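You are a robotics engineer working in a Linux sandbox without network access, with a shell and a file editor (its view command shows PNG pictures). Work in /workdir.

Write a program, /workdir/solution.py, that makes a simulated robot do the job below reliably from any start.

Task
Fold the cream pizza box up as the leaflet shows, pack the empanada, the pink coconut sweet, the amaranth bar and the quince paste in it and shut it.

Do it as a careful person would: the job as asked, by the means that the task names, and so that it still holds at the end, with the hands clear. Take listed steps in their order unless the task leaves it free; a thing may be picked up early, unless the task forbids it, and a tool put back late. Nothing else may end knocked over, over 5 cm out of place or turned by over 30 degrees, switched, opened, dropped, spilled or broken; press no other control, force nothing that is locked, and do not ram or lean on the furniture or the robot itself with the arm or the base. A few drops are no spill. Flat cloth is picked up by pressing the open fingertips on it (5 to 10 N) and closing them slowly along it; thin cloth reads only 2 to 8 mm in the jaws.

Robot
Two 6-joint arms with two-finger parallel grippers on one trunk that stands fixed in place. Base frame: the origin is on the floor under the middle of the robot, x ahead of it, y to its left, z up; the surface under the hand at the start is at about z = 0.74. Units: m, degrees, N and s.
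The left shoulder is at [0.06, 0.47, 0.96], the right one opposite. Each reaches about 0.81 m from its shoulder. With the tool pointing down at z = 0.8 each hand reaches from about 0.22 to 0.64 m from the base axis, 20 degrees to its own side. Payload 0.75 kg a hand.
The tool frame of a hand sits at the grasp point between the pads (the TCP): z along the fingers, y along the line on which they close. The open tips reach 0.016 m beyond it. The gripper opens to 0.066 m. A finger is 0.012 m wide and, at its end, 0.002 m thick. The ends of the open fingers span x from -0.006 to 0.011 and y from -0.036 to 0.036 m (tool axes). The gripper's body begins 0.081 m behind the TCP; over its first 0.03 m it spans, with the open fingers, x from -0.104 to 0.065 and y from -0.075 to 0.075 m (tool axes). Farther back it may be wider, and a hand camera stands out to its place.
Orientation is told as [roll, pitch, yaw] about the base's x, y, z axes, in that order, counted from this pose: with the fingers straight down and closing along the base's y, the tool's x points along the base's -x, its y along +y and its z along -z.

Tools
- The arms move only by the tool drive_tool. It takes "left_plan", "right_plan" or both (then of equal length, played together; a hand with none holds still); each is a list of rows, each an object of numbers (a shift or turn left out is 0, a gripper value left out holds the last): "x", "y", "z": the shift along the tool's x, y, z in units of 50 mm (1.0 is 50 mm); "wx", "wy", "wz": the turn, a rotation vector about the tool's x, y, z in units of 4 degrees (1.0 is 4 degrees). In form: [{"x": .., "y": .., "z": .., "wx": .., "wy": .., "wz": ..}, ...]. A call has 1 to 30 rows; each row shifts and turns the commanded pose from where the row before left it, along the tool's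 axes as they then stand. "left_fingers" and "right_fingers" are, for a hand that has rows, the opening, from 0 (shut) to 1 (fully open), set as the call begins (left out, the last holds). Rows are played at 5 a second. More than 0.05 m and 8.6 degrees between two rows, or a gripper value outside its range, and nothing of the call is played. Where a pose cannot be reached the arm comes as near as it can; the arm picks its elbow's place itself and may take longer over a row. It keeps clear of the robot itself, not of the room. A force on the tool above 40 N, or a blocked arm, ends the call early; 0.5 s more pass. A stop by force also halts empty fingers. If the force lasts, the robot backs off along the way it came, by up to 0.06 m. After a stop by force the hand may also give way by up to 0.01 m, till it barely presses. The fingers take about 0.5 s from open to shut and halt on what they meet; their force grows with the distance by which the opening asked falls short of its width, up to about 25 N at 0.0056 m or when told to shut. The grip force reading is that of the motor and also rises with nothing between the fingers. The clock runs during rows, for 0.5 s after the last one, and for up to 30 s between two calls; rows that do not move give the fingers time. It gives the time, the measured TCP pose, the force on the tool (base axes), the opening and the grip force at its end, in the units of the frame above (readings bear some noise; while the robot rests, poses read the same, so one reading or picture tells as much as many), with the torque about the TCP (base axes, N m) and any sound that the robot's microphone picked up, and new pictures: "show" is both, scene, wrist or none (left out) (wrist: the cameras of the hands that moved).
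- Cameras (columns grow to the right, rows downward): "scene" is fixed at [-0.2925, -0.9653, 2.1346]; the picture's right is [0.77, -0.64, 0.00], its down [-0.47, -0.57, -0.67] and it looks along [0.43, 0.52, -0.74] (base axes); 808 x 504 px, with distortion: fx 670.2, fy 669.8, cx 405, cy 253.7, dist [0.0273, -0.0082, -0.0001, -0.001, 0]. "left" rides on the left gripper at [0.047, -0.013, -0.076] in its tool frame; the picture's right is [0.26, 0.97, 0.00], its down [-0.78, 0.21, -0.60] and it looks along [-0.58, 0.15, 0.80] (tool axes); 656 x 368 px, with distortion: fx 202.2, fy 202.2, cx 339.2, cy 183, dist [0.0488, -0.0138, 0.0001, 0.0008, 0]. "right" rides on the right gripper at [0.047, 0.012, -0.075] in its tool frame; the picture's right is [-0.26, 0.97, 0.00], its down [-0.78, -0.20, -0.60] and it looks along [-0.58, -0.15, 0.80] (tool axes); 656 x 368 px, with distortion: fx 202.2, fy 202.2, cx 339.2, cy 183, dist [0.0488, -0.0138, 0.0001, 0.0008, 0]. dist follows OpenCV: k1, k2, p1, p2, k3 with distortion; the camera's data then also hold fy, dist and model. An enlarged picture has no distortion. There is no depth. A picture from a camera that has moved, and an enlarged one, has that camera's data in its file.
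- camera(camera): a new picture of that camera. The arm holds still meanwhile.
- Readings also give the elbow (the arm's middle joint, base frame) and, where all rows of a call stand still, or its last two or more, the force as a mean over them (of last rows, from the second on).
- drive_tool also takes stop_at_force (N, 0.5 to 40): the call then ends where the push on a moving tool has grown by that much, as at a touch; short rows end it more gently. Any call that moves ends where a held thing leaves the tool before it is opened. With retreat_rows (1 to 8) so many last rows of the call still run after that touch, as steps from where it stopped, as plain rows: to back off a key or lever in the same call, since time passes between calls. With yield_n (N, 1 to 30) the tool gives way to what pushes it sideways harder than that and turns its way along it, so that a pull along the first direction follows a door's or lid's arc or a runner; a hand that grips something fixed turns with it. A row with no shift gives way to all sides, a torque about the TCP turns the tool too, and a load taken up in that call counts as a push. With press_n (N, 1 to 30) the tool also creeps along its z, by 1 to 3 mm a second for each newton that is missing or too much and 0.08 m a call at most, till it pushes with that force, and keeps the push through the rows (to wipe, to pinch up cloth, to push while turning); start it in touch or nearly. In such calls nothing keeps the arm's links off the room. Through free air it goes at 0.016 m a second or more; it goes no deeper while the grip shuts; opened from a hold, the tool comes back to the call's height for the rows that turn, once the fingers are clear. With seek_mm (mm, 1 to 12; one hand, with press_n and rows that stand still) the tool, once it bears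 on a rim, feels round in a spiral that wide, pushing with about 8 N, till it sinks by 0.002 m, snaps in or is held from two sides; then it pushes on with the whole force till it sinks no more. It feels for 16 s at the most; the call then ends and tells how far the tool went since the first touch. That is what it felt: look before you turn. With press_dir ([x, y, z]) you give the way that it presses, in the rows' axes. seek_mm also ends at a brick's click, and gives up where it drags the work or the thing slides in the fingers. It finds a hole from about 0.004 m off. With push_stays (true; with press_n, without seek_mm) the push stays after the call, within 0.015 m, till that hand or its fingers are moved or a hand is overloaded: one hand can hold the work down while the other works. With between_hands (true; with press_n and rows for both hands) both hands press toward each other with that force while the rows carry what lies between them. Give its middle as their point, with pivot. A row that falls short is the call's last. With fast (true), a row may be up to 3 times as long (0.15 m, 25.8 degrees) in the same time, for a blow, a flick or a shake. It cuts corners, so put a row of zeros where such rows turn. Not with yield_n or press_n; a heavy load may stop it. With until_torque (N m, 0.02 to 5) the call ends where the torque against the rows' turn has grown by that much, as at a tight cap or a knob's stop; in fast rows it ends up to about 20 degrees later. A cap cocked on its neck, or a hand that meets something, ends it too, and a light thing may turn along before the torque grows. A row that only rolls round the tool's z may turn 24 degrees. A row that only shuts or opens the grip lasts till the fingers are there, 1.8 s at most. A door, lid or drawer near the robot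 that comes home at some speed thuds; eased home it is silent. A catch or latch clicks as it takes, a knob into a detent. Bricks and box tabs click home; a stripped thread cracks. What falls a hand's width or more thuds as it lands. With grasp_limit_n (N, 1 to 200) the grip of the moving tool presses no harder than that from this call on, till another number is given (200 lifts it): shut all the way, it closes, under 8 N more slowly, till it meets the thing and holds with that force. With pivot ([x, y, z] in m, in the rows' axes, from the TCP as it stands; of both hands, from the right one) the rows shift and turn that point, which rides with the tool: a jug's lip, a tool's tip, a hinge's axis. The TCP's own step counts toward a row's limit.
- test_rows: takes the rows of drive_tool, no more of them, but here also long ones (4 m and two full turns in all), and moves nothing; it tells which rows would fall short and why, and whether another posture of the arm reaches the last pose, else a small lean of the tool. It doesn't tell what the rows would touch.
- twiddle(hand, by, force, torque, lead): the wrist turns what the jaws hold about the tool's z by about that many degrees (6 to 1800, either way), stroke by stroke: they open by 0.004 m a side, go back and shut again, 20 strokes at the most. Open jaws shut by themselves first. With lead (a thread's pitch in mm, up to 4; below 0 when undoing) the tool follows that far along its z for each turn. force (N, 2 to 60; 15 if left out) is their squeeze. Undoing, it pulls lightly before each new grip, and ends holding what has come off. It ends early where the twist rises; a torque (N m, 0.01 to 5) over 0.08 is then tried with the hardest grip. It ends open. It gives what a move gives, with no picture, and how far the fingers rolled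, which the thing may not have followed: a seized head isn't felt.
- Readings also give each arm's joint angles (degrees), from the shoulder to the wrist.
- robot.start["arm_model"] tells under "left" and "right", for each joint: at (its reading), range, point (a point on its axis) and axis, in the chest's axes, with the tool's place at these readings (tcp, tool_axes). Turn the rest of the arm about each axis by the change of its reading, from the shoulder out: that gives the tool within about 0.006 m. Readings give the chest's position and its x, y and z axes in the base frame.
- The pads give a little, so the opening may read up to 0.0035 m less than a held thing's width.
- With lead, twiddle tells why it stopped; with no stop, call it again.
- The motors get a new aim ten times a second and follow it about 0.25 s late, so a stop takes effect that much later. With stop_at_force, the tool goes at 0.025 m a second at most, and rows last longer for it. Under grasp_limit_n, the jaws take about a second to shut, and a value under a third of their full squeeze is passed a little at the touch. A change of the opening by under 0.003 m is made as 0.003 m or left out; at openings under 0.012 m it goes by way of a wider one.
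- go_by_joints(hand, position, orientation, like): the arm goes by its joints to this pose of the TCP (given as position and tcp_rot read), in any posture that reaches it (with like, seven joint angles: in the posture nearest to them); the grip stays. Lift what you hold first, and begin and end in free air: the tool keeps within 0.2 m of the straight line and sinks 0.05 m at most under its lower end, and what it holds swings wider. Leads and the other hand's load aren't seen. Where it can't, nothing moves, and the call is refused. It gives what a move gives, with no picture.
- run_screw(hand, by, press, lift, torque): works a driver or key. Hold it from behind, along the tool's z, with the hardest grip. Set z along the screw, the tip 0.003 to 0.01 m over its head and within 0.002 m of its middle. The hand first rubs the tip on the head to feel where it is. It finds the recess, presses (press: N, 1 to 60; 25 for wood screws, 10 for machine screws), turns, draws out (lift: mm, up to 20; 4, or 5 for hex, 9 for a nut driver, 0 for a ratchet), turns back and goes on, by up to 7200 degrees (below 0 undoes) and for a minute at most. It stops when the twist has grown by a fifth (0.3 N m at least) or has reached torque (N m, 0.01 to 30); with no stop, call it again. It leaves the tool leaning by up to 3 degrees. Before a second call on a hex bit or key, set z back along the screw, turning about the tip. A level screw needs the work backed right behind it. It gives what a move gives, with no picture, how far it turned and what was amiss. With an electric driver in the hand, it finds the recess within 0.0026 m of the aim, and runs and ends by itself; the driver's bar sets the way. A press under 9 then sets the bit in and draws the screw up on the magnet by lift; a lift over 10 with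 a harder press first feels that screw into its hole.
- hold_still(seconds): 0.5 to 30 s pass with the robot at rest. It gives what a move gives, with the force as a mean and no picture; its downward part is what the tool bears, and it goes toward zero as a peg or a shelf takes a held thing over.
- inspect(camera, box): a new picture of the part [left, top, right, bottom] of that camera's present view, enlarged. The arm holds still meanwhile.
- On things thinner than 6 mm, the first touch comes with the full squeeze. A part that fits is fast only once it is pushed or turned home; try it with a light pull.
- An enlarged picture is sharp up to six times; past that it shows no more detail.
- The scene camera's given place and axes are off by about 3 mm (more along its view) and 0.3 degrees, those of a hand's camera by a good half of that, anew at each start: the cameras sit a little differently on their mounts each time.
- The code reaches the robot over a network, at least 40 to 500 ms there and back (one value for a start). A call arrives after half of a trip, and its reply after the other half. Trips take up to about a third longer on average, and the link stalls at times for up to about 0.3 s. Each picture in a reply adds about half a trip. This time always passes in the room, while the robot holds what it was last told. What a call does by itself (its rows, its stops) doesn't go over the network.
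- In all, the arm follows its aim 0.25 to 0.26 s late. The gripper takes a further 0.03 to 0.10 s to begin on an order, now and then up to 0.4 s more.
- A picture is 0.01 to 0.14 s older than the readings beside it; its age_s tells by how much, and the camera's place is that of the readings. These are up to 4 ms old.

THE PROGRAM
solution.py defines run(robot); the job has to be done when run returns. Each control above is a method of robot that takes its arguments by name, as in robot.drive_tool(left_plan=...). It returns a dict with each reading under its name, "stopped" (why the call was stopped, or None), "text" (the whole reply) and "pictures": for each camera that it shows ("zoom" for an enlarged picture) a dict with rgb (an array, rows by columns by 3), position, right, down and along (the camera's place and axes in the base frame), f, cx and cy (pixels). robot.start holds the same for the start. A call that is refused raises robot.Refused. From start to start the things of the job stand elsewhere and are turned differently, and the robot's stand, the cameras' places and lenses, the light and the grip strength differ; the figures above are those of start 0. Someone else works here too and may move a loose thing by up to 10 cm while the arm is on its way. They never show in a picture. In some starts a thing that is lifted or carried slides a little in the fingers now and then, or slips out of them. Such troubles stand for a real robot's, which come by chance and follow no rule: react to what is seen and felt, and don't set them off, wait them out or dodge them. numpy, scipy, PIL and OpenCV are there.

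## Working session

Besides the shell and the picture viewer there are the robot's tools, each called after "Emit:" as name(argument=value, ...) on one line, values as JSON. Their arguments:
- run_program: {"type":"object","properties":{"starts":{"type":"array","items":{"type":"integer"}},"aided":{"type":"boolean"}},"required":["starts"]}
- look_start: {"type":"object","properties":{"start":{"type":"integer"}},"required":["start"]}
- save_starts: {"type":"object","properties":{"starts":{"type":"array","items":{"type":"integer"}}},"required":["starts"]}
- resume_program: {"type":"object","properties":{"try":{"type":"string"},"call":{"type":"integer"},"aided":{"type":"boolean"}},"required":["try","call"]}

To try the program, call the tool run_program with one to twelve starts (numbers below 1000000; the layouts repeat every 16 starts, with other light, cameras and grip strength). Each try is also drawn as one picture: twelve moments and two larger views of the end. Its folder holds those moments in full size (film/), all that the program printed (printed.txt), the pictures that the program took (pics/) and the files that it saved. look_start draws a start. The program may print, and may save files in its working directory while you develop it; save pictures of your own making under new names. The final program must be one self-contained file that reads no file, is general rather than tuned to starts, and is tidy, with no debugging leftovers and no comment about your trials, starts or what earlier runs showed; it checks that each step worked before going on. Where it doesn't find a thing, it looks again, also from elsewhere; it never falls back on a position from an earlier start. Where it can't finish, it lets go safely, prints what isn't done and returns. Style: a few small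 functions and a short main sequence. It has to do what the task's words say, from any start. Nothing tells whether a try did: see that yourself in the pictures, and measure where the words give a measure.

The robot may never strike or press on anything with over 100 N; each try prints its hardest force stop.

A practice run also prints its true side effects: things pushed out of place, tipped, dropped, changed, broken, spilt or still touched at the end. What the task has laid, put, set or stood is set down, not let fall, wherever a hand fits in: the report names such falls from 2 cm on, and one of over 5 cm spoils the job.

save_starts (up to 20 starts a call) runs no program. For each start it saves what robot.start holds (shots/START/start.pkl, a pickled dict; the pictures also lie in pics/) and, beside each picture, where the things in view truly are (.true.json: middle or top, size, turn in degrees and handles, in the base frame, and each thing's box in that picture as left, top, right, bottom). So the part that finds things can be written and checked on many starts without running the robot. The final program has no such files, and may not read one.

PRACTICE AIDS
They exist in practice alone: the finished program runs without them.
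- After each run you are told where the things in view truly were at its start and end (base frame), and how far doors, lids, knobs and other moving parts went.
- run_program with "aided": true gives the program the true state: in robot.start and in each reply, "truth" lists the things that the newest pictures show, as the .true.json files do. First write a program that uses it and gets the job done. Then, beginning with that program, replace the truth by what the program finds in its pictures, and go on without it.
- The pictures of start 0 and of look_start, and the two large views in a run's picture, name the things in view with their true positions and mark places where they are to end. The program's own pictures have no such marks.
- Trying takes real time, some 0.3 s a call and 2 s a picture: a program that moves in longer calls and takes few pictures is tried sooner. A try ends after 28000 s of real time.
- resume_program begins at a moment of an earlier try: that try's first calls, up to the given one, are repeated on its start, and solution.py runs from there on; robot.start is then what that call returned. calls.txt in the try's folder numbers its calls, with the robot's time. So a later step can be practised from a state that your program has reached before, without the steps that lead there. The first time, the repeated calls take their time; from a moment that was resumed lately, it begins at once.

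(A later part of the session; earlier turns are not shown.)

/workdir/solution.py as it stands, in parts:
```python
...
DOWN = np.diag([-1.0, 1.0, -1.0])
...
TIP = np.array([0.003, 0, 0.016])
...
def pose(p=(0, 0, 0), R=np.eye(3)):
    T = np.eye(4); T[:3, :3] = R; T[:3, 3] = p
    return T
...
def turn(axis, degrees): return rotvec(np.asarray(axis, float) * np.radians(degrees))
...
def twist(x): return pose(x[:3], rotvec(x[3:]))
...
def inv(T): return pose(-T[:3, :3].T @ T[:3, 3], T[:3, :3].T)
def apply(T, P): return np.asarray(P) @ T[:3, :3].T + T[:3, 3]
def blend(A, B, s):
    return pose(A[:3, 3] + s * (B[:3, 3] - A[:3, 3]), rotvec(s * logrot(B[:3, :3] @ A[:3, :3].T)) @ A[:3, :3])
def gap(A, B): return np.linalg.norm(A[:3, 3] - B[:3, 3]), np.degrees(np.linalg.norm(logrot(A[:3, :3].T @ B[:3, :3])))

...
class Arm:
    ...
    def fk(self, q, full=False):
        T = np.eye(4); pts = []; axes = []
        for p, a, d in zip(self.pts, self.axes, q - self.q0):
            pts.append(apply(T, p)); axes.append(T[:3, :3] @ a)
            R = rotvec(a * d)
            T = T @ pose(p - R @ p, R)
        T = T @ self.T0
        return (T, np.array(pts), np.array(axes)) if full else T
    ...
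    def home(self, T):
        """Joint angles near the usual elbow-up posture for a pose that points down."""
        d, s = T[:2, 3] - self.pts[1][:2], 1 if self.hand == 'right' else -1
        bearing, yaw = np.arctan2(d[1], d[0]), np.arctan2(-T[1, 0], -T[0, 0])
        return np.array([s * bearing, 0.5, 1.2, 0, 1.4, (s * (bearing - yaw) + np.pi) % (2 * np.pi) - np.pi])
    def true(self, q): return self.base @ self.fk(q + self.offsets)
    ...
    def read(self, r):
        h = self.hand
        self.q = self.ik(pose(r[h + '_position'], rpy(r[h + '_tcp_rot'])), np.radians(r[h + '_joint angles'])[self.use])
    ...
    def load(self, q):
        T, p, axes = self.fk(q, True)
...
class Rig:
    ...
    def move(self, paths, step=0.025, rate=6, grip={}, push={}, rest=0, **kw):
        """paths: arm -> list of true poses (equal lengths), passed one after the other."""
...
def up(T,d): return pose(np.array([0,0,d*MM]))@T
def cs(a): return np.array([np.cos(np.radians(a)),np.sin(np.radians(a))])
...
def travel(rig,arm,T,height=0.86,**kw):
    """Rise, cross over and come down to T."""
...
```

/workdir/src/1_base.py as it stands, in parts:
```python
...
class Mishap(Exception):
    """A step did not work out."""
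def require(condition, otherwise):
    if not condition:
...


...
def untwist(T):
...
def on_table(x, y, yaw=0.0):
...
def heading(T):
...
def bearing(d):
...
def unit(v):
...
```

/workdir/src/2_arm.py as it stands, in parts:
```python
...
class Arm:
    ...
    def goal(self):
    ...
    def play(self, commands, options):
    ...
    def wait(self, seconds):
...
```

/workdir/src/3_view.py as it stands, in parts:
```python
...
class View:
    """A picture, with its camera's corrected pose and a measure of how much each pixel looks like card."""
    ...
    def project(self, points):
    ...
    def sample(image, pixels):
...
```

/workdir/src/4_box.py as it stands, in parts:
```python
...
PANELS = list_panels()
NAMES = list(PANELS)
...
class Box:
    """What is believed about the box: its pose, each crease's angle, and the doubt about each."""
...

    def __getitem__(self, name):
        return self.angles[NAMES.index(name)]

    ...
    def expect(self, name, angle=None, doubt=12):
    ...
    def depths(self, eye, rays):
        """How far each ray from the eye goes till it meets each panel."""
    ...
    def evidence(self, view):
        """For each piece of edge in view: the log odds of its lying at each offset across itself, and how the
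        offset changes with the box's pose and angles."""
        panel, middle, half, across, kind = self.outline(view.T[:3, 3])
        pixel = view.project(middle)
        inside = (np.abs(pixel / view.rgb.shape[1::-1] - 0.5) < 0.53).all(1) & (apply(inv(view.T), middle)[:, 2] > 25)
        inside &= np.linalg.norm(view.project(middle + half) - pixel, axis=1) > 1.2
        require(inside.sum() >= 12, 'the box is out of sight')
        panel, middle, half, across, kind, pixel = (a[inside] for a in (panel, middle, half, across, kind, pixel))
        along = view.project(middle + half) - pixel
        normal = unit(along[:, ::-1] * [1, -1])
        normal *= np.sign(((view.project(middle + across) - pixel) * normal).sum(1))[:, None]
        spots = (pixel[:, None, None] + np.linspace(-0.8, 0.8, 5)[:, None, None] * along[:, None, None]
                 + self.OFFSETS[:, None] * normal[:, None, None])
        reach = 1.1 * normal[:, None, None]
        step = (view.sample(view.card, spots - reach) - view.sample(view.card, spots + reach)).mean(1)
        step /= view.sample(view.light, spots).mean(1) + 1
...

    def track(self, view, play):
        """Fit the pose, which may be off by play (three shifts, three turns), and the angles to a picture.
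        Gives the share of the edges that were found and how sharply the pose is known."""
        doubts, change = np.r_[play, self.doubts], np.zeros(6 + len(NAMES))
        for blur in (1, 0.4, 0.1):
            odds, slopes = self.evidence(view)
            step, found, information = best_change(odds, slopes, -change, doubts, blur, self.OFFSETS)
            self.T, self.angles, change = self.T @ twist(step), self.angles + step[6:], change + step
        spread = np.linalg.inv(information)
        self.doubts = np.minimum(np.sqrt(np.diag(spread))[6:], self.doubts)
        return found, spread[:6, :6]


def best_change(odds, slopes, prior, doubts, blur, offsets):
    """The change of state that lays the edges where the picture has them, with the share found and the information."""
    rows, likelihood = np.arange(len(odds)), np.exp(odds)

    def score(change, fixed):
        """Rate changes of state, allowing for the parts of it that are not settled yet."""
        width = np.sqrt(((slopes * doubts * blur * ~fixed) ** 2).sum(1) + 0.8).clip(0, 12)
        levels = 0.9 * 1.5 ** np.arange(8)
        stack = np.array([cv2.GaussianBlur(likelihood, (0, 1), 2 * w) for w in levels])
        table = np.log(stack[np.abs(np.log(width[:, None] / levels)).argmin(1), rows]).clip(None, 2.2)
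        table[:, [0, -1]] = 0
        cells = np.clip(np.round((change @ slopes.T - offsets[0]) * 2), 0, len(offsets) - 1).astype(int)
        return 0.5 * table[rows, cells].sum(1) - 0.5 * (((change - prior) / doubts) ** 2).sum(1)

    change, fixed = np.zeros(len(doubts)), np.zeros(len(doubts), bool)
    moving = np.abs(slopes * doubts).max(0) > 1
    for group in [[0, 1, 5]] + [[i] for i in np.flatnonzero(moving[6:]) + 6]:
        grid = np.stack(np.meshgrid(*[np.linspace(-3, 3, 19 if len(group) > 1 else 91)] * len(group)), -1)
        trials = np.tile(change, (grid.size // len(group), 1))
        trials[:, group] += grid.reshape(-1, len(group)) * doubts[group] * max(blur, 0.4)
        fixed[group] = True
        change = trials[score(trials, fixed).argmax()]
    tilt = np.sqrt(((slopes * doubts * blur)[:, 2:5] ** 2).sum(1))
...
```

View /workdir/tmp/a.png

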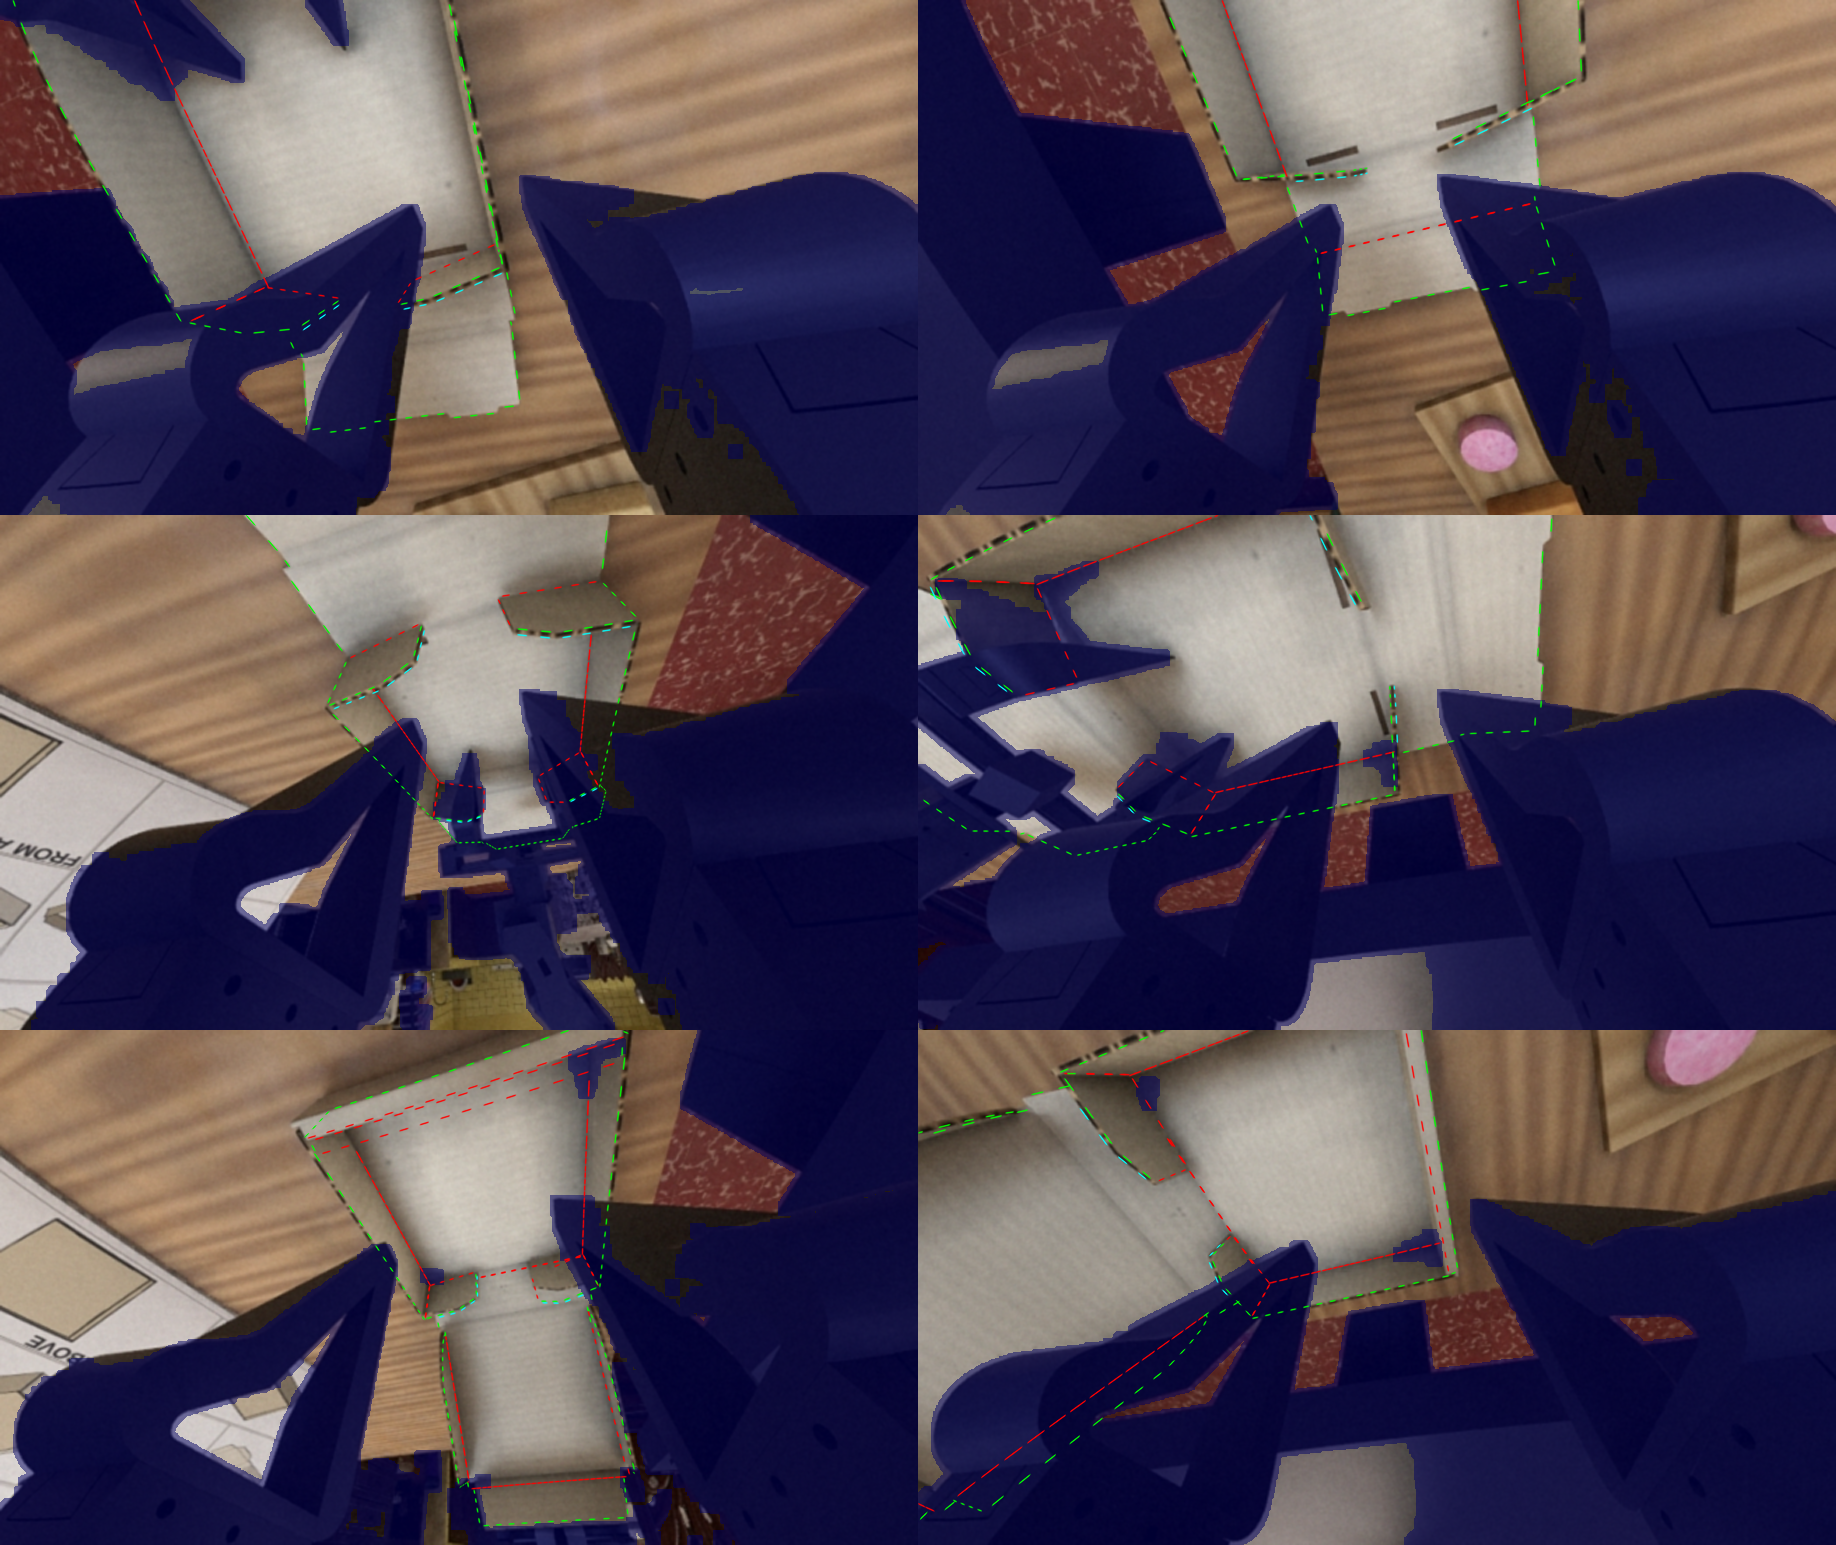

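```bash
cd /workdir
cd src && python3 - <<'E'
s=open('4_box.py').read()
s=s.replace('''        require(inside.sum() >= 12, 'the box is out of sight')
''','''        if not inside.any():
            return np.zeros((0, len(self.OFFSETS))), np.zeros((0, 6 + len(NAMES)))
''')
s=s.replace('''    def track(self, view, play):
        """Fit the pose, which may be off by play (three shifts, three turns), and the angles to a picture.''','''    def track(self, views, play):
        """Fit the pose, which may be off by play (three shifts, three turns), and the angles to pictures.''')
s=s.replace('''            odds, slopes = self.evidence(view)
''','''            odds, slopes = (np.vstack(a) for a in zip(*[self.evidence(view) for view in views]))
            if len(odds) < 8:
                return 0, np.diag(np.square(play))
''')
s=s.replace('''        return found, spread[:6, :6]

''','''        return found, spread[:6, :6]

    def search(self, view, reach, turns):
        """Move to where the box's silhouette best fits the card seen on the table."""
        def grid(half):
            steps = np.arange(-half, half + 1, 4.0)
            return np.stack([*np.meshgrid(steps, steps), np.zeros((len(steps),) * 2)], -1)

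        eye, size = view.T[:3, 3], 400
        ground = grid(size) + self.T[:3, 3]
        shape = np.isfinite(self.depths(eye, unit(ground.reshape(-1, 3) - eye))).any(1).reshape(ground.shape[:2])
        around = cv2.dilate(shape.astype(np.uint8), np.ones((13, 13))) - shape
        template = (shape / shape.sum() - around / around.sum()).astype(np.float32)
        like_card = np.clip((view.card / view.light - 0.17) / 0.08, -1, 1) * view.clear
        ground = grid(size + reach) + self.T[:3, 3]
        table = view.sample(like_card, view.project(ground)) * (apply(inv(view.T), ground)[..., 2] > 25)
        fits = []
        for yaw in range(-turns, turns + 1, 3):
            turned = cv2.warpAffine(template, cv2.getRotationMatrix2D((size / 4, size / 4), -yaw, 1), template.shape)
            _, best, _, cell = cv2.minMaxLoc(cv2.matchTemplate(table, turned, cv2.TM_CCORR))
            fits.append((best, yaw, *(self.T[:2, 3] + 4 * np.array(cell) - reach)))
        _, yaw, x, y = max(fits)
        self.T = on_table(x, y, heading(self.T) + yaw)

''')
s=s.replace('''    def __getitem__(self, name):''','''    def copy(self):
        twin = Box(self.T)
        twin.angles, twin.doubts = self.angles.copy(), self.doubts.copy()
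        return twin

    def adopt(self, other):
        self.T, self.angles, self.doubts = on_table(*other.T[:2, 3], heading(other.T)), other.angles, other.doubts

    def __getitem__(self, name):''')
open('4_box.py','w').write(s)
E
cat > 5_look.py <<'E'
# ---------------------------------------------------------------- looking

STANCES = [(90, 10, -90), (135, 35, -50), (180, 22, -80), (0, 12, -80), (-70, 12, -10), (180, 15, 0),
           (90, 35, 10), (45, 22, 55), (180, 25, 90), (90, 30, 90)]


def post(T, u, v, z, toward, lean, look=None):
    """Tool pose with the middle between the tips at (u, v, z) of T, the wrist leaning toward one bearing
    and the camera looking toward another, by default the same."""
    R = turn(Z, toward) @ turn(Y, lean) @ turn(Z, 0 if look is None else look - toward) @ DOWN
    return T @ pose(np.array([u, v, z + 6 * np.sin(np.radians(lean))]) - R @ TIP, R)


def park(arm):
    """Move a hand out of the other's way, with its camera on the working place."""
    arm.travel(post(on_table(320, 20 + 330 * arm.side), 0, 0, 190, 90 * arm.side, 22, -55 * arm.side), 190)


def sight(arm, box, anywhere):
    """The joints, the camera in the tool's frame, and the flat blank in the camera's with its spread."""
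    view, seen = arm.view(), box.copy()
    seen.search(view, *((240, 180) if anywhere else (60, 12)))
    seen.track([view], [8, 8, 8, 3, 3, 3])
    found, spread = seen.track([view], [3, 3, 3, 1, 1, 1])
    if found < 0.6 or np.trace(spread[:3, :3]) > 1:
        return None
    if anywhere:
        box.adopt(seen)
    return arm.q, inv(arm.fk(arm.q)) @ view.read, inv(view.T) @ seen.T, spread


def calibrate(arm, box, centre, play):
    """Find the arm's joint offsets, its base and its camera's seat from pictures of the flat blank,
    whose place is known to within play."""
    sights, (x, y) = [], centre
    for toward, lean, look in STANCES:
        toward, look = toward * arm.side, look * arm.side
        u, v = 100 * np.tan(np.radians(lean)) * cs(toward) - 15 * cs(look)
        arm.travel(post(on_table(x, y), u, v, 120, toward, lean, look), grip=66)
        sights += filter(None, [sight(arm, box, not sights and play > 5)])
    require(len(sights) >= 7, f'the {arm.hand} camera does not make out the blank')
    shoulder, start = pose(arm.pivots[1]), box.T
    doubts = np.r_[[3] * 6, 5, 5, 5, 0.35, 0.35, 0.35, 1.5, 1.5, 1.5, 0.2, 0.2, 0.2, play, play, play / 4]
    floor = np.diag([0.25, 0.25, 0.25, 0.07, 0.07, 0.07]) ** 2

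    def misfit(x):
        arm.offsets, arm.base, arm.mount = x[:6], shoulder @ twist(x[6:12]) @ inv(shoulder), twist(x[12:18])
        box.T = start @ pose([x[18], x[19], 0], turn(Z, x[20]))
        errors = [np.linalg.solve(np.linalg.cholesky(spread + floor),
                                  untwist(inv(arm.true(q) @ camera @ arm.mount @ blank) @ box.T))
                  for q, camera, blank, spread in sights]
        return np.concatenate(errors + [x / doubts])

    errors = misfit(least_squares(misfit, np.zeros(len(doubts)), x_scale=doubts, loss='soft_l1').x)
    errors = np.sqrt((errors[:-len(doubts)].reshape(-1, 6) ** 2).mean(1))
    require(np.sort(errors)[-2] < 3, f'the pictures of the {arm.hand} camera do not agree')


def look(arm, box):
    """Bring the belief about the box up to date with both hand cameras; tell whether it was found."""
    views = [arm.view(), arm.other.view()]
    for shift in (3, 10):
        seen = box.copy()
        if seen.track(views, [shift, shift, 0.7, 0.2, 0.2, shift / 3])[0] > 0.3:
            box.adopt(seen)
            return True
    return False


def find(arm, box):
    """Look for the box from high up, from several places."""
    for x, y, toward, lean, looking in ((350, 120, 120, 15, -20), (330, 200, 90, 25, -60), (300, 50, 160, 20, 30)):
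        arm.travel(post(on_table(x, 20 + y * arm.side), 0, 0, 240, toward * arm.side, lean, looking * arm.side), 240)
        seen = box.copy()
        seen.search(arm.view(), 160, 45)
        if look(arm, seen):
            return box.adopt(seen)
    raise Mishap('the box cannot be found')


def approach(arm, box, goal, height=110, **options):
    """Go to goal() from above, having seen from there that the box is still in its place."""
    for _ in range(3):
        T = goal()
        arm.travel(up(T, max(TABLE + height - T[2, 3], 0)), height, **options)
        require(look(arm, box), 'the box is not where it was')
        if gap(T, goal())[0] < 15:
            return arm.move(goal())
    raise Mishap('the box does not keep its place')


def inspect(arm, box, height=110):
    """Rise and see what has come of the work."""
    arm.move(up(arm.goal, max(TABLE + height - arm.goal[2, 3], 0)))
    require(look(arm, box), 'the box is not where it was')


E
cat > 6_fold.py <<'E'
# ---------------------------------------------------------------- ways of bending card

PAD_SLOPE = 4.7


def crease(box, name, v=None):
    """Frame on the table under a panel's crease, with x pointing outward over the flat panel."""
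    _, point, out, _ = PANELS[name]
    return box.T @ pose([point[0], point[1] if v is None else v, 0], turn(Z, out))


def length(name):
    _, point, out, outline = PANELS[name]
    return 48.4 if name == 'inner wall' else ((np.array(outline) - point) @ cs(out)).max()


def face(r, angle):
    """The point (x, z) on the outer face of a raised panel, r from its crease."""
    return r * cs(angle) + 1.5 * cs(angle - 90) + [0, 1.5]


def finger(H, x, z, lean, side, half, pitch=0, y=0):
    """Tool pose with one fingertip at (x, y, z) of the crease frame H: the outer one if half, which is half
    the opening, is positive. The wrist leans outward; side is 1 for the tool's y to point outward."""
    R = turn(Y, lean) @ turn(X, pitch) @ turn(Z, -90 * side) @ DOWN
    return H @ pose(np.array([x, y, z]) - R @ (TIP + [0, side * half, 0]), R)


def sprung_back(angle):
    return 0.62 * (angle - 11)


def hold(arm, box, v, force, opening=60, lean=25, z=3):
    """Press both fingertips on the box's middle line."""
    at = lambda above: post(box.T, 0, v, z + above, 90 * arm.side, lean)
    approach(arm, box, lambda: at(10), 120, grip=opening, limit=200)
    arm.move([at(4), at(0)], step=3)
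    arm.move(at(0), push=-force * Z)


def bring(arm, box, place, v, opening=60, lean=25):
    """Slide the box to a place under the pressed fingertips, if it is not there."""
    def off():
        return (gap(box.T, place) / [12, 4]).max() > 1

    for _ in range(4):
        if not off():
            return
        park(arm.other)
        hold(arm, box, v, 12, opening, lean)
        grasp, start = inv(box.T) @ arm.goal, box.T
        arm.move([blend(start, place, share) @ grasp for share in np.linspace(0, 1, 6)[1:]], step=10, rate=2, push=-12 * Z)
        box.T = place
        inspect(arm, box)
    require(not off(), 'the box does not slide to its working place')


def crimp(arm, box, name, side, v=None, most=40, pitch=0):
    """Give a low panel a bend with one hand: the inner finger holds the card down, the outer one brings it up."""
    start, size = np.clip(box[name], 0, 50), length(name)
    edge, roll = face(size, start), np.interp(start, [0, 6, 35, 55], [-2.4, -2, 0, 17])
    anchor = np.array([max(edge[0] - (61 - (edge[1] - 3) * cs(roll)[1]) / cs(roll)[0], -45), 3.0])
    on_pad = max((edge - anchor) @ cs(roll + 90), 0)

    def jaws(angle):
        """The roll and the opening that keep the panel's edge at the same place on the pad."""
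        d = face(size, angle) - anchor
        roll = bearing(d) - np.degrees(np.arcsin(on_pad / np.linalg.norm(d)))
        return roll, d @ cs(roll) - on_pad * np.tan(np.radians(PAD_SLOPE))

    def at(roll, opening, above=0):
        z = 3 + above + 2 * max(cs(roll)[1], 0) + 6 * abs(cs(pitch)[1])
        return finger(crease(box, name, v), anchor[0], z, -roll, side, -opening / 2, pitch)

    end = start
    while end < (36 if start < 4 else 80) and jaws(end + 2)[0] < most:
        end += 2
    push, squeeze = -(22 if start < 15 else 19) * Z, np.interp(on_pad, [4, 15], [14, 6])
    approach(arm, box, lambda: at(roll, 66, edge[1] + 10), 100, grip=66, limit=10)
    arm.move([at(roll, 66, 10), at(roll, 66, 4), at(roll, 66)], step=6)
    arm.move(at(roll, 66), push=push)
    for angle in np.linspace(start, end, int(np.ceil((end - start) / 18)) + 1):
        roll, opening = jaws(angle)
        arm.move(at(roll, opening - 2), rate=4, push=push, grip=opening - squeeze, rest=5 * (angle == start))
    if end > 40:
        arm.wait(2)
    rest = max(sprung_back(end), start)
    for angle in np.linspace(end, rest + 6, int(np.ceil((end - rest) / 26)) + 1)[1:]:
        roll, opening = jaws(angle)
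        arm.move(at(roll, opening - 1), rate=4, push=-8 * Z, grip=opening - 1)
    arm.move(at(roll, opening, 4), grip=opening + 3, rest=1)
    opening = min(opening + 10, 66)
    free = at(roll, opening, 5) @ pose([0, 0, -on_pad - 12])
    arm.move([at(roll, opening, 5), free, up(free, 30)], step=12, grip=opening)
    box.expect(name, rest, 7)
    inspect(arm, box, 100)


def sweep(arm, box, name, side, end, seconds, v=None, lean=15, pitch=0):
    """Bring a raised panel over with the pad of the outer finger, while the other hand holds the box."""
    def tip(angle):
        return face(length(name), angle) - np.interp(angle, [12, 25, 50], [9, 12, 8]) * cs(max(angle, 90 - lean - PAD_SLOPE))

    at = lambda p: finger(crease(box, name, v), *p, lean, side, 22.5, pitch)
    first = lambda: np.maximum(tip(box[name]), [-99, 2.5])
    approach(arm, box, lambda: at(first() + [9, 25]), grip=45)
    arm.move([at(first() + [8, 1]), at(first())], step=6)
    angles = np.arange(min(box[name] + 5, end - 15), end - 14, 5)
    arm.move([at(tip(angle)) for angle in angles], step=10)
    aim = angles[-1]
    for _ in range(5):
        reached = lambda: bearing(apply(inv(crease(box, name, v)), arm.tip(side))[::2] - [0, 1.5]) + 2
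        box.expect(name, reached(), 6)
        look(arm, box)
        if reached() > end - 2:
            break
        aim = min(aim + 0.7 * (end - reached()), end + 25)
        arm.move(at(tip(aim)), step=3)
    arm.wait(seconds)
    back = 0.55 * end - 5
    arm.move([at(tip(angle)) for angle in np.linspace(aim, back, 8)[1:]] + [at(tip(back) + [6, 25])], step=10)
    box.expect(name, sprung_back(end) + 3, 8)
    inspect(arm, box)


def turn_ear(arm, box, wall, end, r):
    """Sweep an ear inward with the tip of the outer finger, low down so that its side wall stays upright.
    The left hand does the back ears and the right hand the front ones."""
    su, sv = (-1 if wall == 'left' else 1), arm.side
    side, ear = f'{wall} side', f'{wall} {"back" if sv > 0 else "front"} ear'

    def at(angle, out=0, z=7):
        c, s = cs(angle)
        return post(box.T, su * (62.5 - r * s + 2 * c + out), sv * (89.2 + r * c + 2 * s), z, sv * 90, 20)

    splay = lambda: (r + 12) * max(-cs(box[ear])[1], 0)
    out = lambda: 47 * cs(box[side])[0] + splay() + 9
    approach(arm, box, lambda: at(0, out(), 60), grip=40)
    arm.move([at(0, out(), 25), at(0, 8 + splay())], step=12)
    arm.move([at(angle) for angle in np.linspace(0, end, 19)], step=10)
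    arm.wait(4)
    arm.move([at(angle) for angle in np.linspace(end, 60, 6)[1:]] + [at(55, 0, 65)], step=12)
    box.expect(ear, 70, 12)
    box.expect(side, doubt=4)
    inspect(arm, box)


def nudge(arm, box, wall):
    """Push a side wall in until its ears stand on the floor of the box."""
    at = lambda out, z: post(box.T, (-1 if wall == 'left' else 1) * (63 + out), -52, z, -90, 20)
    approach(arm, box, lambda: at(22, 65), 90, grip=40)
    arm.move([at(22, 38), at(-7, 38)], step=8, rest=2)
    arm.move([at(16, 38), at(16, 70)], step=12)
    box.expect(f'{wall} side', doubt=4)


def pinch_ear(arm, box, wall, end):
    """Straddle a side wall and squeeze its back ear against it."""
    su, ear = (-1 if wall == 'left' else 1), f'{wall} back ear'

    def at(angle, opening=46, back=0, z=8):
        c, s = cs(angle)
        return post(box.T, su * (81.5 - 36 * s + 1.5 * c + opening / 2), 89.2 + 36 * c + 1.5 * s + back, z, 90, 20)

    approach(arm, box, lambda: at(box[ear], 46, 22, 62), 100, grip=46, limit=8)
    arm.move([at(box[ear], 46, 14, 30), at(box[ear], 46, 9)], step=12)
    arm.move([at(angle) for angle in np.linspace(box[ear], 115, 7)], step=10)
    for angle in (128, 142, end):
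        opening = 1.5 + cs(angle) @ [-1.5, 36]
        arm.move(at(angle, opening), step=4, grip=opening - 2, rest=1)
    arm.wait(4)
    arm.move([at(angle) for angle in np.linspace(end - 15, 75, 6)] + [at(75, 46, 10, 65)], step=12, grip=46)
    box.expect(ear, sprung_back(end), 9)
    inspect(arm, box, 100)


def curl_front(arm, box):
    """Give the front wall a first bend, then curl the inner wall back over it."""
    def tip(angle):
        wall = np.interp(angle, [30, 70, 105, 130], [16, 26, 26, 14])
        top = wall + np.interp(angle, [25, 60], [2, 11])
        edge = 49.1 * cs(wall) + 6.8 * cs(top) + face(48.4, top + angle)
        return edge - 15 * cs(max(top + angle, 78 - PAD_SLOPE))

    at = lambda p, lean=12: finger(crease(box, 'front wall'), *p, lean, -1, 20)
    approach(arm, box, lambda: at((114, 30), 33), grip=40, limit=200)
    start = box['inner wall']
    arm.move([at((110, 2.5), 33), at((66, 2.5), 33)], step=8)
    arm.move([at(face(66, angle), 33) for angle in range(8, 41, 8)], step=8, rest=5)
    arm.move([at(face(68, 14), 33), at(tip(start) + [4, -3])], step=8)
    arm.move([at(tip(angle)) for angle in np.arange(start + 5, 151, 5)], step=8)
    arm.wait(15)
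    arm.move([at(tip(angle)) for angle in np.linspace(150, 90, 6)[1:]] + [at((75, 55)), at((85, 75))], step=10)
    box.expect('front wall', 11, 5)
    box.expect('wall top', 0, 2)
    box.expect('inner wall', 85, 12)
    inspect(arm, box, 120)


def roll_front(arm, box):
    """Raise the front wall, then pinch the inner wall down behind the ears. The hand keeps its hold."""
    def tip(angle):
        return face(56, angle) - np.interp(angle, [12, 25, 50, 80], [7, 12, 12, 13]) * cs(max(angle, 55))

    H = lambda: crease(box, 'front wall')
    at = lambda p, lean, y=52, opening=66: finger(H(), *p, lean, -1, opening / 2, 0, y)
    first = lambda: np.maximum(tip(box['front wall']), [0, 2])
    approach(arm, box, lambda: at(first() + [36, 40], 30, 0), 120, grip=66, limit=12)
    inward = -H()[:3, 0]
    arm.move([at(first() + [16, 0], 30, 0), at(first(), 30, 0)], step=6)
    arm.move([at(tip(angle), 30, 0) for angle in np.linspace(box['front wall'], 84, 18)[1:]], step=8, push=0.7 * inward)
    arm.wait(10)
    arm.move([at(tip(65), 30, 0), at(face(44, 42), 38, 0), at(face(44, 42), 38), at(face(31, 42), 40)], step=8)
    arm.move([at(face(31, angle), 40) for angle in (55, 68, 80)], step=6, push=inward)
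    spot, lag = face(31, 83), np.zeros(2)
    for lean, squeeze in ((38, 6), (32, 7), (26, 7), (20, 8), (14, 9), (8, 10), (3, 12), (-2, 12)):
        lag = np.clip(lag + 0.5 * (spot - apply(inv(H()), arm.tip(-1))[::2]), -6, 6)
        arm.move(at(spot + lag, lean, opening=min(arm.width - 4, 42)), step=4, rate=2, grip=0, limit=squeeze, push=-3 * Z, rest=2)
    for lean, z, squeeze in ((0, 24, 12), (0, 18, 12), (0, 16, 200), (-4, 14, 200)):
        arm.move(at((1.5 + lag[0] / 2, z), lean, opening=arm.width), grip=0, limit=squeeze, push=-12 * Z, rest=3)
    box.expect('front wall', 88, 3)
    box.expect('wall top', 58, 8)
    box.expect('inner wall', 121, 8)


def press_front(left, right, box):
    """Press on the wall top until the tabs click into their slots, while the right hand pinches the wall."""
    at = lambda z, u=-66, v=-82: post(box.T, u, v, z, 155, 34, 55)
    left.move(up(left.goal, 70))
    approach(left, box, lambda: at(75, -70, 20), 90, grip=0, limit=200)
    left.move(at(62), step=15)
    left.move(at(53), step=4)
    for force in (12, 22, 28, 33, 37, 41, 45):
        if not clicked(left):
            left.move(at(50), push=-force * Z, rest=2)
        if not clicked(left) and force in (12, 33):
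            right.move(right.goal, grip=0, limit=10 if force < 30 else 16, push=-(14 if force < 30 else 24) * Z, rest=2)
    left.move([at(58), at(64, -70, -40), at(80, -70, 20)], step=12)
    require(clicked(left), 'the tabs of the inner wall are not in their slots')
    right.move(right.goal, grip=0, limit=200, push=-8 * Z)
    for name, angle in (('front wall', 90), ('wall top', 77), ('inner wall', 102), ('left side', 89), ('right side', 89),
                        ('left front ear', 90), ('right front ear', 90)):
        box.expect(name, angle, 0.5)


def clicked(arm):
    return 'click' in arm.heard + arm.other.heard


def on_lid(wall, lid, r, out=1.5):
    """The point (v, z) that is r along the lid from its crease and out from its outer face."""
    return [86.7, 1.5] + 48.9 * cs(wall) + r * cs(wall + lid) + out * cs(wall + lid - 90)


def lift_lid(arm, box, end=62):
    """Pinch the lid's flap and lift it until the back wall keeps a bend."""
    def at(wall, r=15, out=1):
        angle = wall + box['flap'] + np.interp(wall, [0, end], [2, -4])
        return finger(box.T @ pose(R=turn(Z, 90)), *(on_lid(wall, 0, 163.4 + out, 0) + r * cs(angle)), 90 - angle, 1, 0)

    start = max(box['back wall'], 0)
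    approach(arm, box, lambda: at(start, 55, 0), grip=36, limit=200)
    arm.move(at(start, 15, 0), step=12)
    arm.move(at(start, 15, 0), grip=0, rest=3)
    arm.move([at(wall) for wall in np.arange(start + 2, end + 1, 2)], step=15)
    arm.wait(5)
    arm.move([at(wall) for wall in np.linspace(end, 26, 8)[1:]], step=15)
    arm.move(at(26), grip=40, rest=1)
    arm.move(at(26, 65))
    box.expect('back wall', 21, 4)
    box.expect('lid', 1, 2)
    box.expect('flap', doubt=3)
    inspect(arm, box)


def behind_lid(box, u, wall, lid=0, r=None):
    """Tool pose with the shut fingers on the outside of the lid."""
    lean = np.interp(wall, [50, 90], [43, 35])
    r = r or np.interp(wall + lid, [60, 90, 120], [141, 110, 80])
    v, z = on_lid(wall, lid, r, 1.5 + (163.4 - r) * np.tan(np.radians(max(104 - lean - wall, 0))))
    return post(box.T, u, v + 6 * cs(lean)[0], z - 12 * cs(lean)[1], 90, lean)


def raise_lid(arm, box, u):
    """Reach under the half-raised lid and stand it and the back wall up."""
    start = lambda: box['back wall'] + 0.7 * box['lid'] + 4
    away = lambda v, z: pose(box.T[:3, :3] @ [0, v, z]) @ behind_lid(box, u, start() - 3)
    approach(arm, box, lambda: away(60, 20), 210, grip=0, limit=200)
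    arm.move([away(40, 0), away(0, 0)], step=12)
    arm.move([behind_lid(box, u, wall) for wall in np.arange(start(), 91, 2)], step=15)


def prop_lid(arm, box):
    """Bend the back wall so far that the lid stays half open."""
    raise_lid(arm, box, 0)
    arm.move([behind_lid(box, 0, 90, lid, 110) for lid in range(3, 22, 3)], step=15)
    arm.wait(15)
    path = [behind_lid(box, 0, wall) for wall in range(90, 47, -6)]
    arm.move(path + [pose(40 * box.T[:3, 1]) @ path[-1]], step=15)
    box.expect('back wall', 43, 5)
    box.expect('lid', 6, 4)
    inspect(arm, box, 210)


def swing_lid(left, right, box):
    """Bring the lid over until its flap hangs above the front wall."""
    hold(right, box, -82, 15, lean=38, z=50)
    raise_lid(left, box, 20)
    left.move([behind_lid(box, 20, 90, lid) for lid in range(3, 64, 3)], step=15)
    right.move([right.T @ pose([0, 0, -20]), pose(-60 * box.T[:3, 1]) @ right.T @ pose([0, 0, -30])])
    left.move([behind_lid(box, 20, 90, lid) for lid in (66, 69)], step=15)
    box.expect('back wall', 90, 1.5)
    box.expect('lid', 66, 3)


def tuck_lid(left, right, box):
    """Straddle the lid's front corner, squeeze the flap in behind the front wall and press the lid home."""
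    def corner(lid, fold, above=0, opening=None, shift=0):
        """The pose and the opening with one tip on the lid and the other on the face of the flap."""
        top = on_lid(90, lid, 128.4, 1.5 + above)
        d = top - (on_lid(90, lid, 163.4, 0) + 27 * cs(90 + lid + fold) + 1.5 * cs(lid + fold))
        opening = opening or np.linalg.norm(d)
        return finger(box.T @ pose(R=turn(Z, -90)), -top[0] - shift, top[1] + 1, bearing(d), -1, -opening / 2), opening

    behind = lambda v, z: post(box.T, 0, v + 5.4, z, 90, 25)
    along = lambda T, point: apply(inv(box.T) @ T, point)[1]
    approach(right, box, lambda: corner(68, box['flap'] + 28, 14, 66)[0], 180, grip=66, limit=200)
    flap, shift = box['flap'], 0
    right.move(corner(72, flap + 20, 0, 66)[0], step=5)
    left.move([up(left.goal, 20), behind(110, 75), behind(102, 22)], grip=60)
    left.move(behind(87.5, 22), step=4)
    right.move(corner(72, flap - 12, 0, 66)[0], step=5)
    for fold in [*np.linspace(flap, 108, 6), 108, 108]:
        T, opening = corner(72, fold, shift=shift)
        right.move(T, step=4, grip=opening, rest=1)
        slid = max(along(left.T, TIP + 6 * X) - 88.2, 0)
        shift += 0.7 * (along(corner(72, fold)[0], TIP) + slid - along(right.T, TIP))
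    right.move(corner(80, 103, shift=shift)[0], step=4, rest=1)
    right.move(corner(80, 72, 0, 52, shift / 2)[0], step=4, grip=52)
    right.move(corner(81, 72, 0, 66)[0], step=4, grip=66)
    right.move(corner(91, 62, 0, 66)[0], step=4, push=-6 * Z, rest=2)
    left.move([behind(105, 22), behind(120, 120)])
    right.move(up(right.T, 120), step=12)
    box.expect('back wall', 88, 3)
    box.expect('lid', 92, 4)
    box.expect('flap', 86, 4)


E
cat > 8_main.py <<'E'
# ---------------------------------------------------------------- the steps

SIDES_PLACE, FRONT_PLACE, LID_PLACE = on_table(400, 125), on_table(388, 45), on_table(395, -45)


def bend(box, name, least, action, tries=3):
    """Work on a panel until it is seen to stand at the least angle; action is told how often it has failed."""
    for failures in range(tries):
        if box[name] >= least:
            return
        action(failures)
    require(box[name] >= least, f'the {name} does not stay folded')


def calibrate_arms(left, right, box):
    park(right)
    calibrate(left, box, (400, 130), 30)
    bring(left, box, SIDES_PLACE, 40)
    park(left)
    calibrate(right, box, (375, -30), 0.7)


def fold_sides(left, right, box):
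    bring(left, box, SIDES_PLACE, 40)
    park(right)
    bend(box, 'right side', 8, lambda _: crimp(left, box, 'right side', 1, 55))
    bend(box, 'left side', 8, lambda _: crimp(left, box, 'left side', -1, 30))
    left.travel(post(box.T, -20, 130, 100, 90, 10, -90))
    hold(right, box, -65, 22)
    bend(box, 'left side', 74, lambda again: sweep(left, box, 'left side', -1, 139 + 4 * again, 25, 58, 8, 8))
    bend(box, 'right side', 74, lambda again: sweep(left, box, 'right side', 1, 139 + 4 * again, 25, 58, 15, -10))
    for wall in ('left', 'right'):
        bend(box, f'{wall} back ear', 50, lambda _: turn_ear(left, box, wall, 135, 38))


def fold_front_ears(left, right, box):
    bring(left, box, FRONT_PLACE, 42)
    hold(left, box, 42, 15)
    bend(box, 'inner wall', 22, lambda _: crimp(right, box, 'inner wall', -1, most=38, pitch=12), 6)
    for wall in ('left', 'right'):
        bend(box, f'{wall} front ear', 68, lambda again: turn_ear(right, box, wall, 135 + 5 * again, 42))
        nudge(right, box, wall)


def fold_front(left, right, box):
    bring(left, box, FRONT_PLACE, 42)
    hold(left, box, 42, 24, 24)
    bend(box, 'inner wall', 68, lambda _: curl_front(right, box))
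    roll_front(right, box)
    press_front(left, right, box)
    for wall in ('left', 'right'):
        bend(box, f'{wall} back ear', 82, lambda again: pinch_ear(left, box, wall, 150 + 5 * again))
    right.move(right.T, grip=40, rest=2)
    inspect(right, box)


def fold_lid_panels(left, right, box):
    bring(right, box, LID_PLACE, -10, lean=28)
    park(right)
    bend(box, 'right wing', 8, lambda _: crimp(left, box, 'right wing', 1, 240))
    bend(box, 'flap', 8, lambda _: crimp(left, box, 'flap', 1))
    bend(box, 'left wing', 8, lambda _: crimp(left, box, 'left wing', -1, 240))
    left.travel(post(box.T, 0, 300, 100, 90, 10))
    hold(right, box, 146, 22, lean=33)
    bend(box, 'left wing', 89, lambda again: sweep(left, box, 'left wing', 1, 155 + 5 * again, 5, 258, 8, 4))
    bend(box, 'right wing', 89, lambda again: sweep(left, box, 'right wing', -1, 155 + 5 * again, 5, 258, 15, -15))
    bend(box, 'flap', 48, lambda again: sweep(left, box, 'flap', 1, 104 + 5 * again, 10))
    left.travel(post(box.T, 0, 300, 100, 90, 10))


def open_lid(left, right, box):
    bring(right, box, LID_PLACE, -10, lean=28)
    hold(right, box, 10, 15, lean=28)
    bend(box, 'back wall', 14, lambda _: lift_lid(left, box))
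    bend(box, 'back wall', 35, lambda _: prop_lid(left, box))
    inspect(right, box)


def shut(left, right, box):
    bring(right, box, LID_PLACE, -10, lean=28)
    swing_lid(left, right, box)
    tuck_lid(left, right, box)
    right.wait(10)
    inspect(right, box)


STEPS = [(calibrate_arms, 'finding the blank'), (fold_sides, 'the side walls and back ears'),
         (fold_front_ears, 'the front ears'), (fold_front, 'the front wall'),
         (fold_lid_panels, 'the wings and the flap'), (open_lid, 'the back wall'), (shut, 'shutting the lid')]


def run(robot):
    left, right = Arm(robot, 'left'), Arm(robot, 'right')
    left.other, right.other = right, left
    box = Box(on_table(430, 100))
    for step, _ in STEPS:
        step(left, right, box)
E
cat > dev.py <<'E'


# ================================================================ development hooks
import os, pickle, sys, time
np.set_printoptions(precision=1, suppress=True, linewidth=250)
LOG = open('log.txt', 'a')
def log(*a): print(*a, file=LOG, flush=True)
SH = dict(zip(NAMES, '- FW WT IW BW LID LF SL FL BL WL SR FR BR WR'.split()))
D = dict(truth={}, fresh=set(), G=None, n=0, time=0, T=None, said=np.zeros(len(NAMES)))
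RESCUE, STOP = True, None
def tname(n): return 'cream pizza box ' + {'flap': 'lid flap', 'left wing': 'left lid wing', 'right wing': 'right lid wing'}.get(n, n)
def where(skip=('look', 'approach', 'inspect', 'bend', '<lambda>', 'run', 'call', 'play', 'move', 'travel', 'send')):
    f, out = sys._getframe(1), []
    while f:
        c = f.f_code.co_name
        if f.f_code.co_filename == where.__code__.co_filename and c not in skip and not c.startswith('dev_'):
            k = f.f_locals.get('name', f.f_locals.get('wall', '')) if len(out) == 0 else ''
            out.append(c + (':' + SH.get(k, k)[:4] if isinstance(k, str) and k else ''))
        f = f.f_back
    return out[0] if out else ''
class Spy:
    def __init__(s, robot): s.robot, s.start, s.Refused = robot, robot.start, robot.Refused; s.note(robot.start)
    def note(s, r):
        D['time'] = r.get('time', D['time'])
        T = {t['name']: t for t in r.get('truth', [])}
        D['truth'].update(T); D['fresh'] |= set(T)
        if 'cream pizza box' in T:
            b = T['cream pizza box']; yaw = np.radians(b['yaw'])
            A, B = [(0, 0)], [b['centre'][:2]]
            for n, p in {'left side': (-81.5, 0), 'right side': (81.5, 0), 'front wall': (0, -86.5), 'back wall': (0, 86.7)}.items():
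                if tname(n) in T: A.append(p); B.append(T[tname(n)]['pivot'][:2])
            A, B = np.array(A), 1000 * np.array(B); a, c = A - A.mean(0), B - B.mean(0)
            if len(A) > 2: yaw = np.clip(np.arctan2((a[:, 0] * c[:, 1] - a[:, 1] * c[:, 0]).sum(), (a * c).sum()), yaw - .0087, yaw + .0087)
            R = turn(Z, np.degrees(yaw)); D['T'] = pose(np.r_[B.mean(0) - R[:2, :2] @ A.mean(0), TABLE], R)
        if r.get('stopped'): log('  STOP', where(), r['stopped'][:70])
        for l in r.get('text', '').split('\n'):
            if 'heard' in l or 'short' in l: log('  TEXT', where(), l[:160])
    def __getattr__(s, n):
        def dev_call(**k):
            try: r = getattr(s.robot, n)(**k)
            except s.Refused as e: log('  REFUSED', where(), str(e)[:200]); raise
            s.note(r); return r
        return dev_call
def true_angles(): return np.array([D['truth'].get(tname(n), {}).get('now', 0.) for n in NAMES])
def said(every=False):
    A = true_angles(); s = ' '.join('%s%d' % (SH[n], round(a)) for n, a, o in zip(NAMES, A, D['said']) if abs(a - o) > 2.5 or every and abs(a) > 2)
    D['said'] = np.where(np.abs(A - D['said']) > 2.5, A, D['said']); return s
view0 = Arm.view
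def dev_view(arm):
    p = arm.robot.camera(camera=arm.hand)['pictures'][arm.hand]; C = arm.T @ inv(arm.fk(arm.q))
    v = View(p, arm.gains, C, arm.mount); D.setdefault('views', []).append(((p, arm.gains, C, arm.mount), arm.hand, arm.q, arm.width)); return v
Arm.view = dev_view
def dump(kind, **k):
    os.makedirs('data', exist_ok=True); D['n'] += 1
    pickle.dump(dict(k, views=D['views'], true=D['T'], G=D['G'], A=true_angles(), fresh=np.array([tname(n) in D['fresh'] for n in NAMES]), truth=D['truth'], tag=where()), open('data/%03d_%s.pkl' % (D['n'], kind), 'wb'))
look0 = look
def dev_look(arm, box, *a, **k):
    D['views'], D['fresh'] = [], set(); prior = box.copy()
    ok = look0(arm, box, *a, **k)
    dump('look', prior=prior.__dict__, args=(a, k))
    if D['T'] is None: log(D['n'], where(), ok); return ok
    T, A = D['G'] @ D['T'], true_angles(); fresh = np.array([tname(n) in D['fresh'] for n in NAMES])
    e, da = untwist(inv(T) @ box.T)[[0, 1, 5]], (box.angles - A) * fresh
    bad = not ok or np.abs(e / [3, 3, 1.7]).max() > 1 or np.abs(da).max() > 6
    moved = untwist(inv(prior.T) @ T)[[0, 1, 5]]; s = said()
    if bad or s or np.abs(moved / [5, 5, 2.5]).max() > 1:
        log(D['n'], where(), s, *(['moved %s' % moved.round().astype(int)] if np.abs(moved / [5, 5, 2.5]).max() > 1 else []),
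            *(['| OFF' if ok else '| LOST', e.round().astype(int), *['%s%+d' % (SH[n], d) for n, d in zip(NAMES, da) if abs(d) > 6]] if bad else []))
    if RESCUE and bad:
        box.T, box.angles, box.doubts = T, np.where(fresh, A, box.angles), np.where(fresh, np.minimum(box.doubts, 2), box.doubts); return True
    return ok
look = dev_look
calibrate0 = calibrate
def dev_calibrate(arm, box, centre, play):
    D['views'] = []; before = box.T
    try: calibrate0(arm, box, centre, play)
    finally:
        dump('cal', before=before, play=play, start={k: v for k, v in arm.robot.start.items() if k != 'truth'})
        if D['T'] is not None and play > 5: D['G'] = box.T @ inv(D['T'])
        log('cal', arm.hand, arm.offsets, untwist(arm.mount), *([untwist(inv(D['T']) @ box.T)[[0, 1, 5]]] if D['T'] is not None else []))
calibrate = dev_calibrate
def zoom(robot, box, half=130):
    c = D['scene']; v = apply(box.T, [0, 0, 20]) / 1000 - c['position']; z = v @ c['along']
    u, w, h = c['cx'] + c['f'] * (v @ c['right']) / z, c['cy'] + c['f'] * (v @ c['down']) / z, c['f'] * half / 1000 / z
    robot.inspect(camera='scene', box=[int(max(0, u - h * 1.6)), int(max(0, w - h)), int(min(808, u + h * 1.6)), int(min(504, w + h))])
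def mark(name, left, right, box):
    left.robot.camera(camera='scene'); r = left.robot.hold_still(seconds=0.5)
    log('MARK', name, r['time'], *([D['T'][:2, 3].round(), round(heading(D['T'])), said(True)] if D['T'] is not None else []), time.strftime('%M:%S'))
    state = dict(name=name, arms=[{k: v for k, v in a.__dict__.items() if k not in ('robot', 'other')} for a in (left, right)], box=box.__dict__, D={k: v for k, v in D.items() if k != 'views'})
    pickle.dump(state, open('/workdir/tmp/marks/%.1f_%.4f.pkl' % (r['time'], r['left_position'][0]), 'wb'))
def resumed(robot):
    s = robot.start
    off = lambda f: abs(float(f.split('_')[0]) - s['time']) + 1000 * abs(float(f.split('_')[1][:-4]) - s['left_position'][0])
    f = min(os.listdir('/workdir/tmp/marks'), key=off); assert off(f) < 1.5, f
    m = pickle.load(open('/workdir/tmp/marks/' + f, 'rb')); D.update(m['D'])
    left, right, box = Arm.__new__(Arm), Arm.__new__(Arm), Box(np.eye(4)); box.__dict__.update(m['box'])
    for a, b, d in zip((left, right), (right, left), m['arms']): a.__dict__.update(d, robot=robot, other=b)
    return left, right, box, m['name']
def run(robot):
    robot = Spy(robot); names = [s.__name__ for s, _ in STEPS]; first = 0
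    if robot.start['time'] > 0:
        left, right, box, name = resumed(robot); first = names.index(name) + 1
    else:
        left, right = Arm(robot, 'left'), Arm(robot, 'right'); left.other, right.other = right, left
        box = Box(on_table(430, 100)); D['scene'] = {k: v for k, v in robot.start['pictures']['scene'].items() if k != 'rgb'}
    for step, _ in STEPS[first:]:
        try: step(left, right, box)
        except Mishap as e:
            import traceback
            zoom(robot, box); robot.camera(camera='scene')
            log('MISHAP', e, '<'.join('%s:%d' % (f.name, f.lineno) for f in traceback.extract_tb(e.__traceback__)[:0:-1] if f.name not in ('require', '<lambda>')), said(True)); return
        mark(step.__name__, left, right, box)
        if step.__name__ == STOP: break
    zoom(robot, box)
E
cat > ../b.sh <<'E'
#!/bin/bash
# ./b.sh [dev [extra.py]] -> solution.py
cd /workdir/src; F="$(ls [1-8]_*.py)"; [ -n "$1" ] && F="$F dev.py $2"; cat $F > ../solution.py; python3 -m py_compile ../solution.py; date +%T
E
chmod +x ../b.sh; cd ..; ./b.sh dev; wc -l src/*.py
```

```text
16:56:02
   98 src/1_base.py
  180 src/2_arm.py
   45 src/3_view.py
  244 src/4_box.py
   97 src/5_look.py
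  348 src/6_fold.py
   97 src/8_main.py
  114 src/dev.py
 1223 total
```

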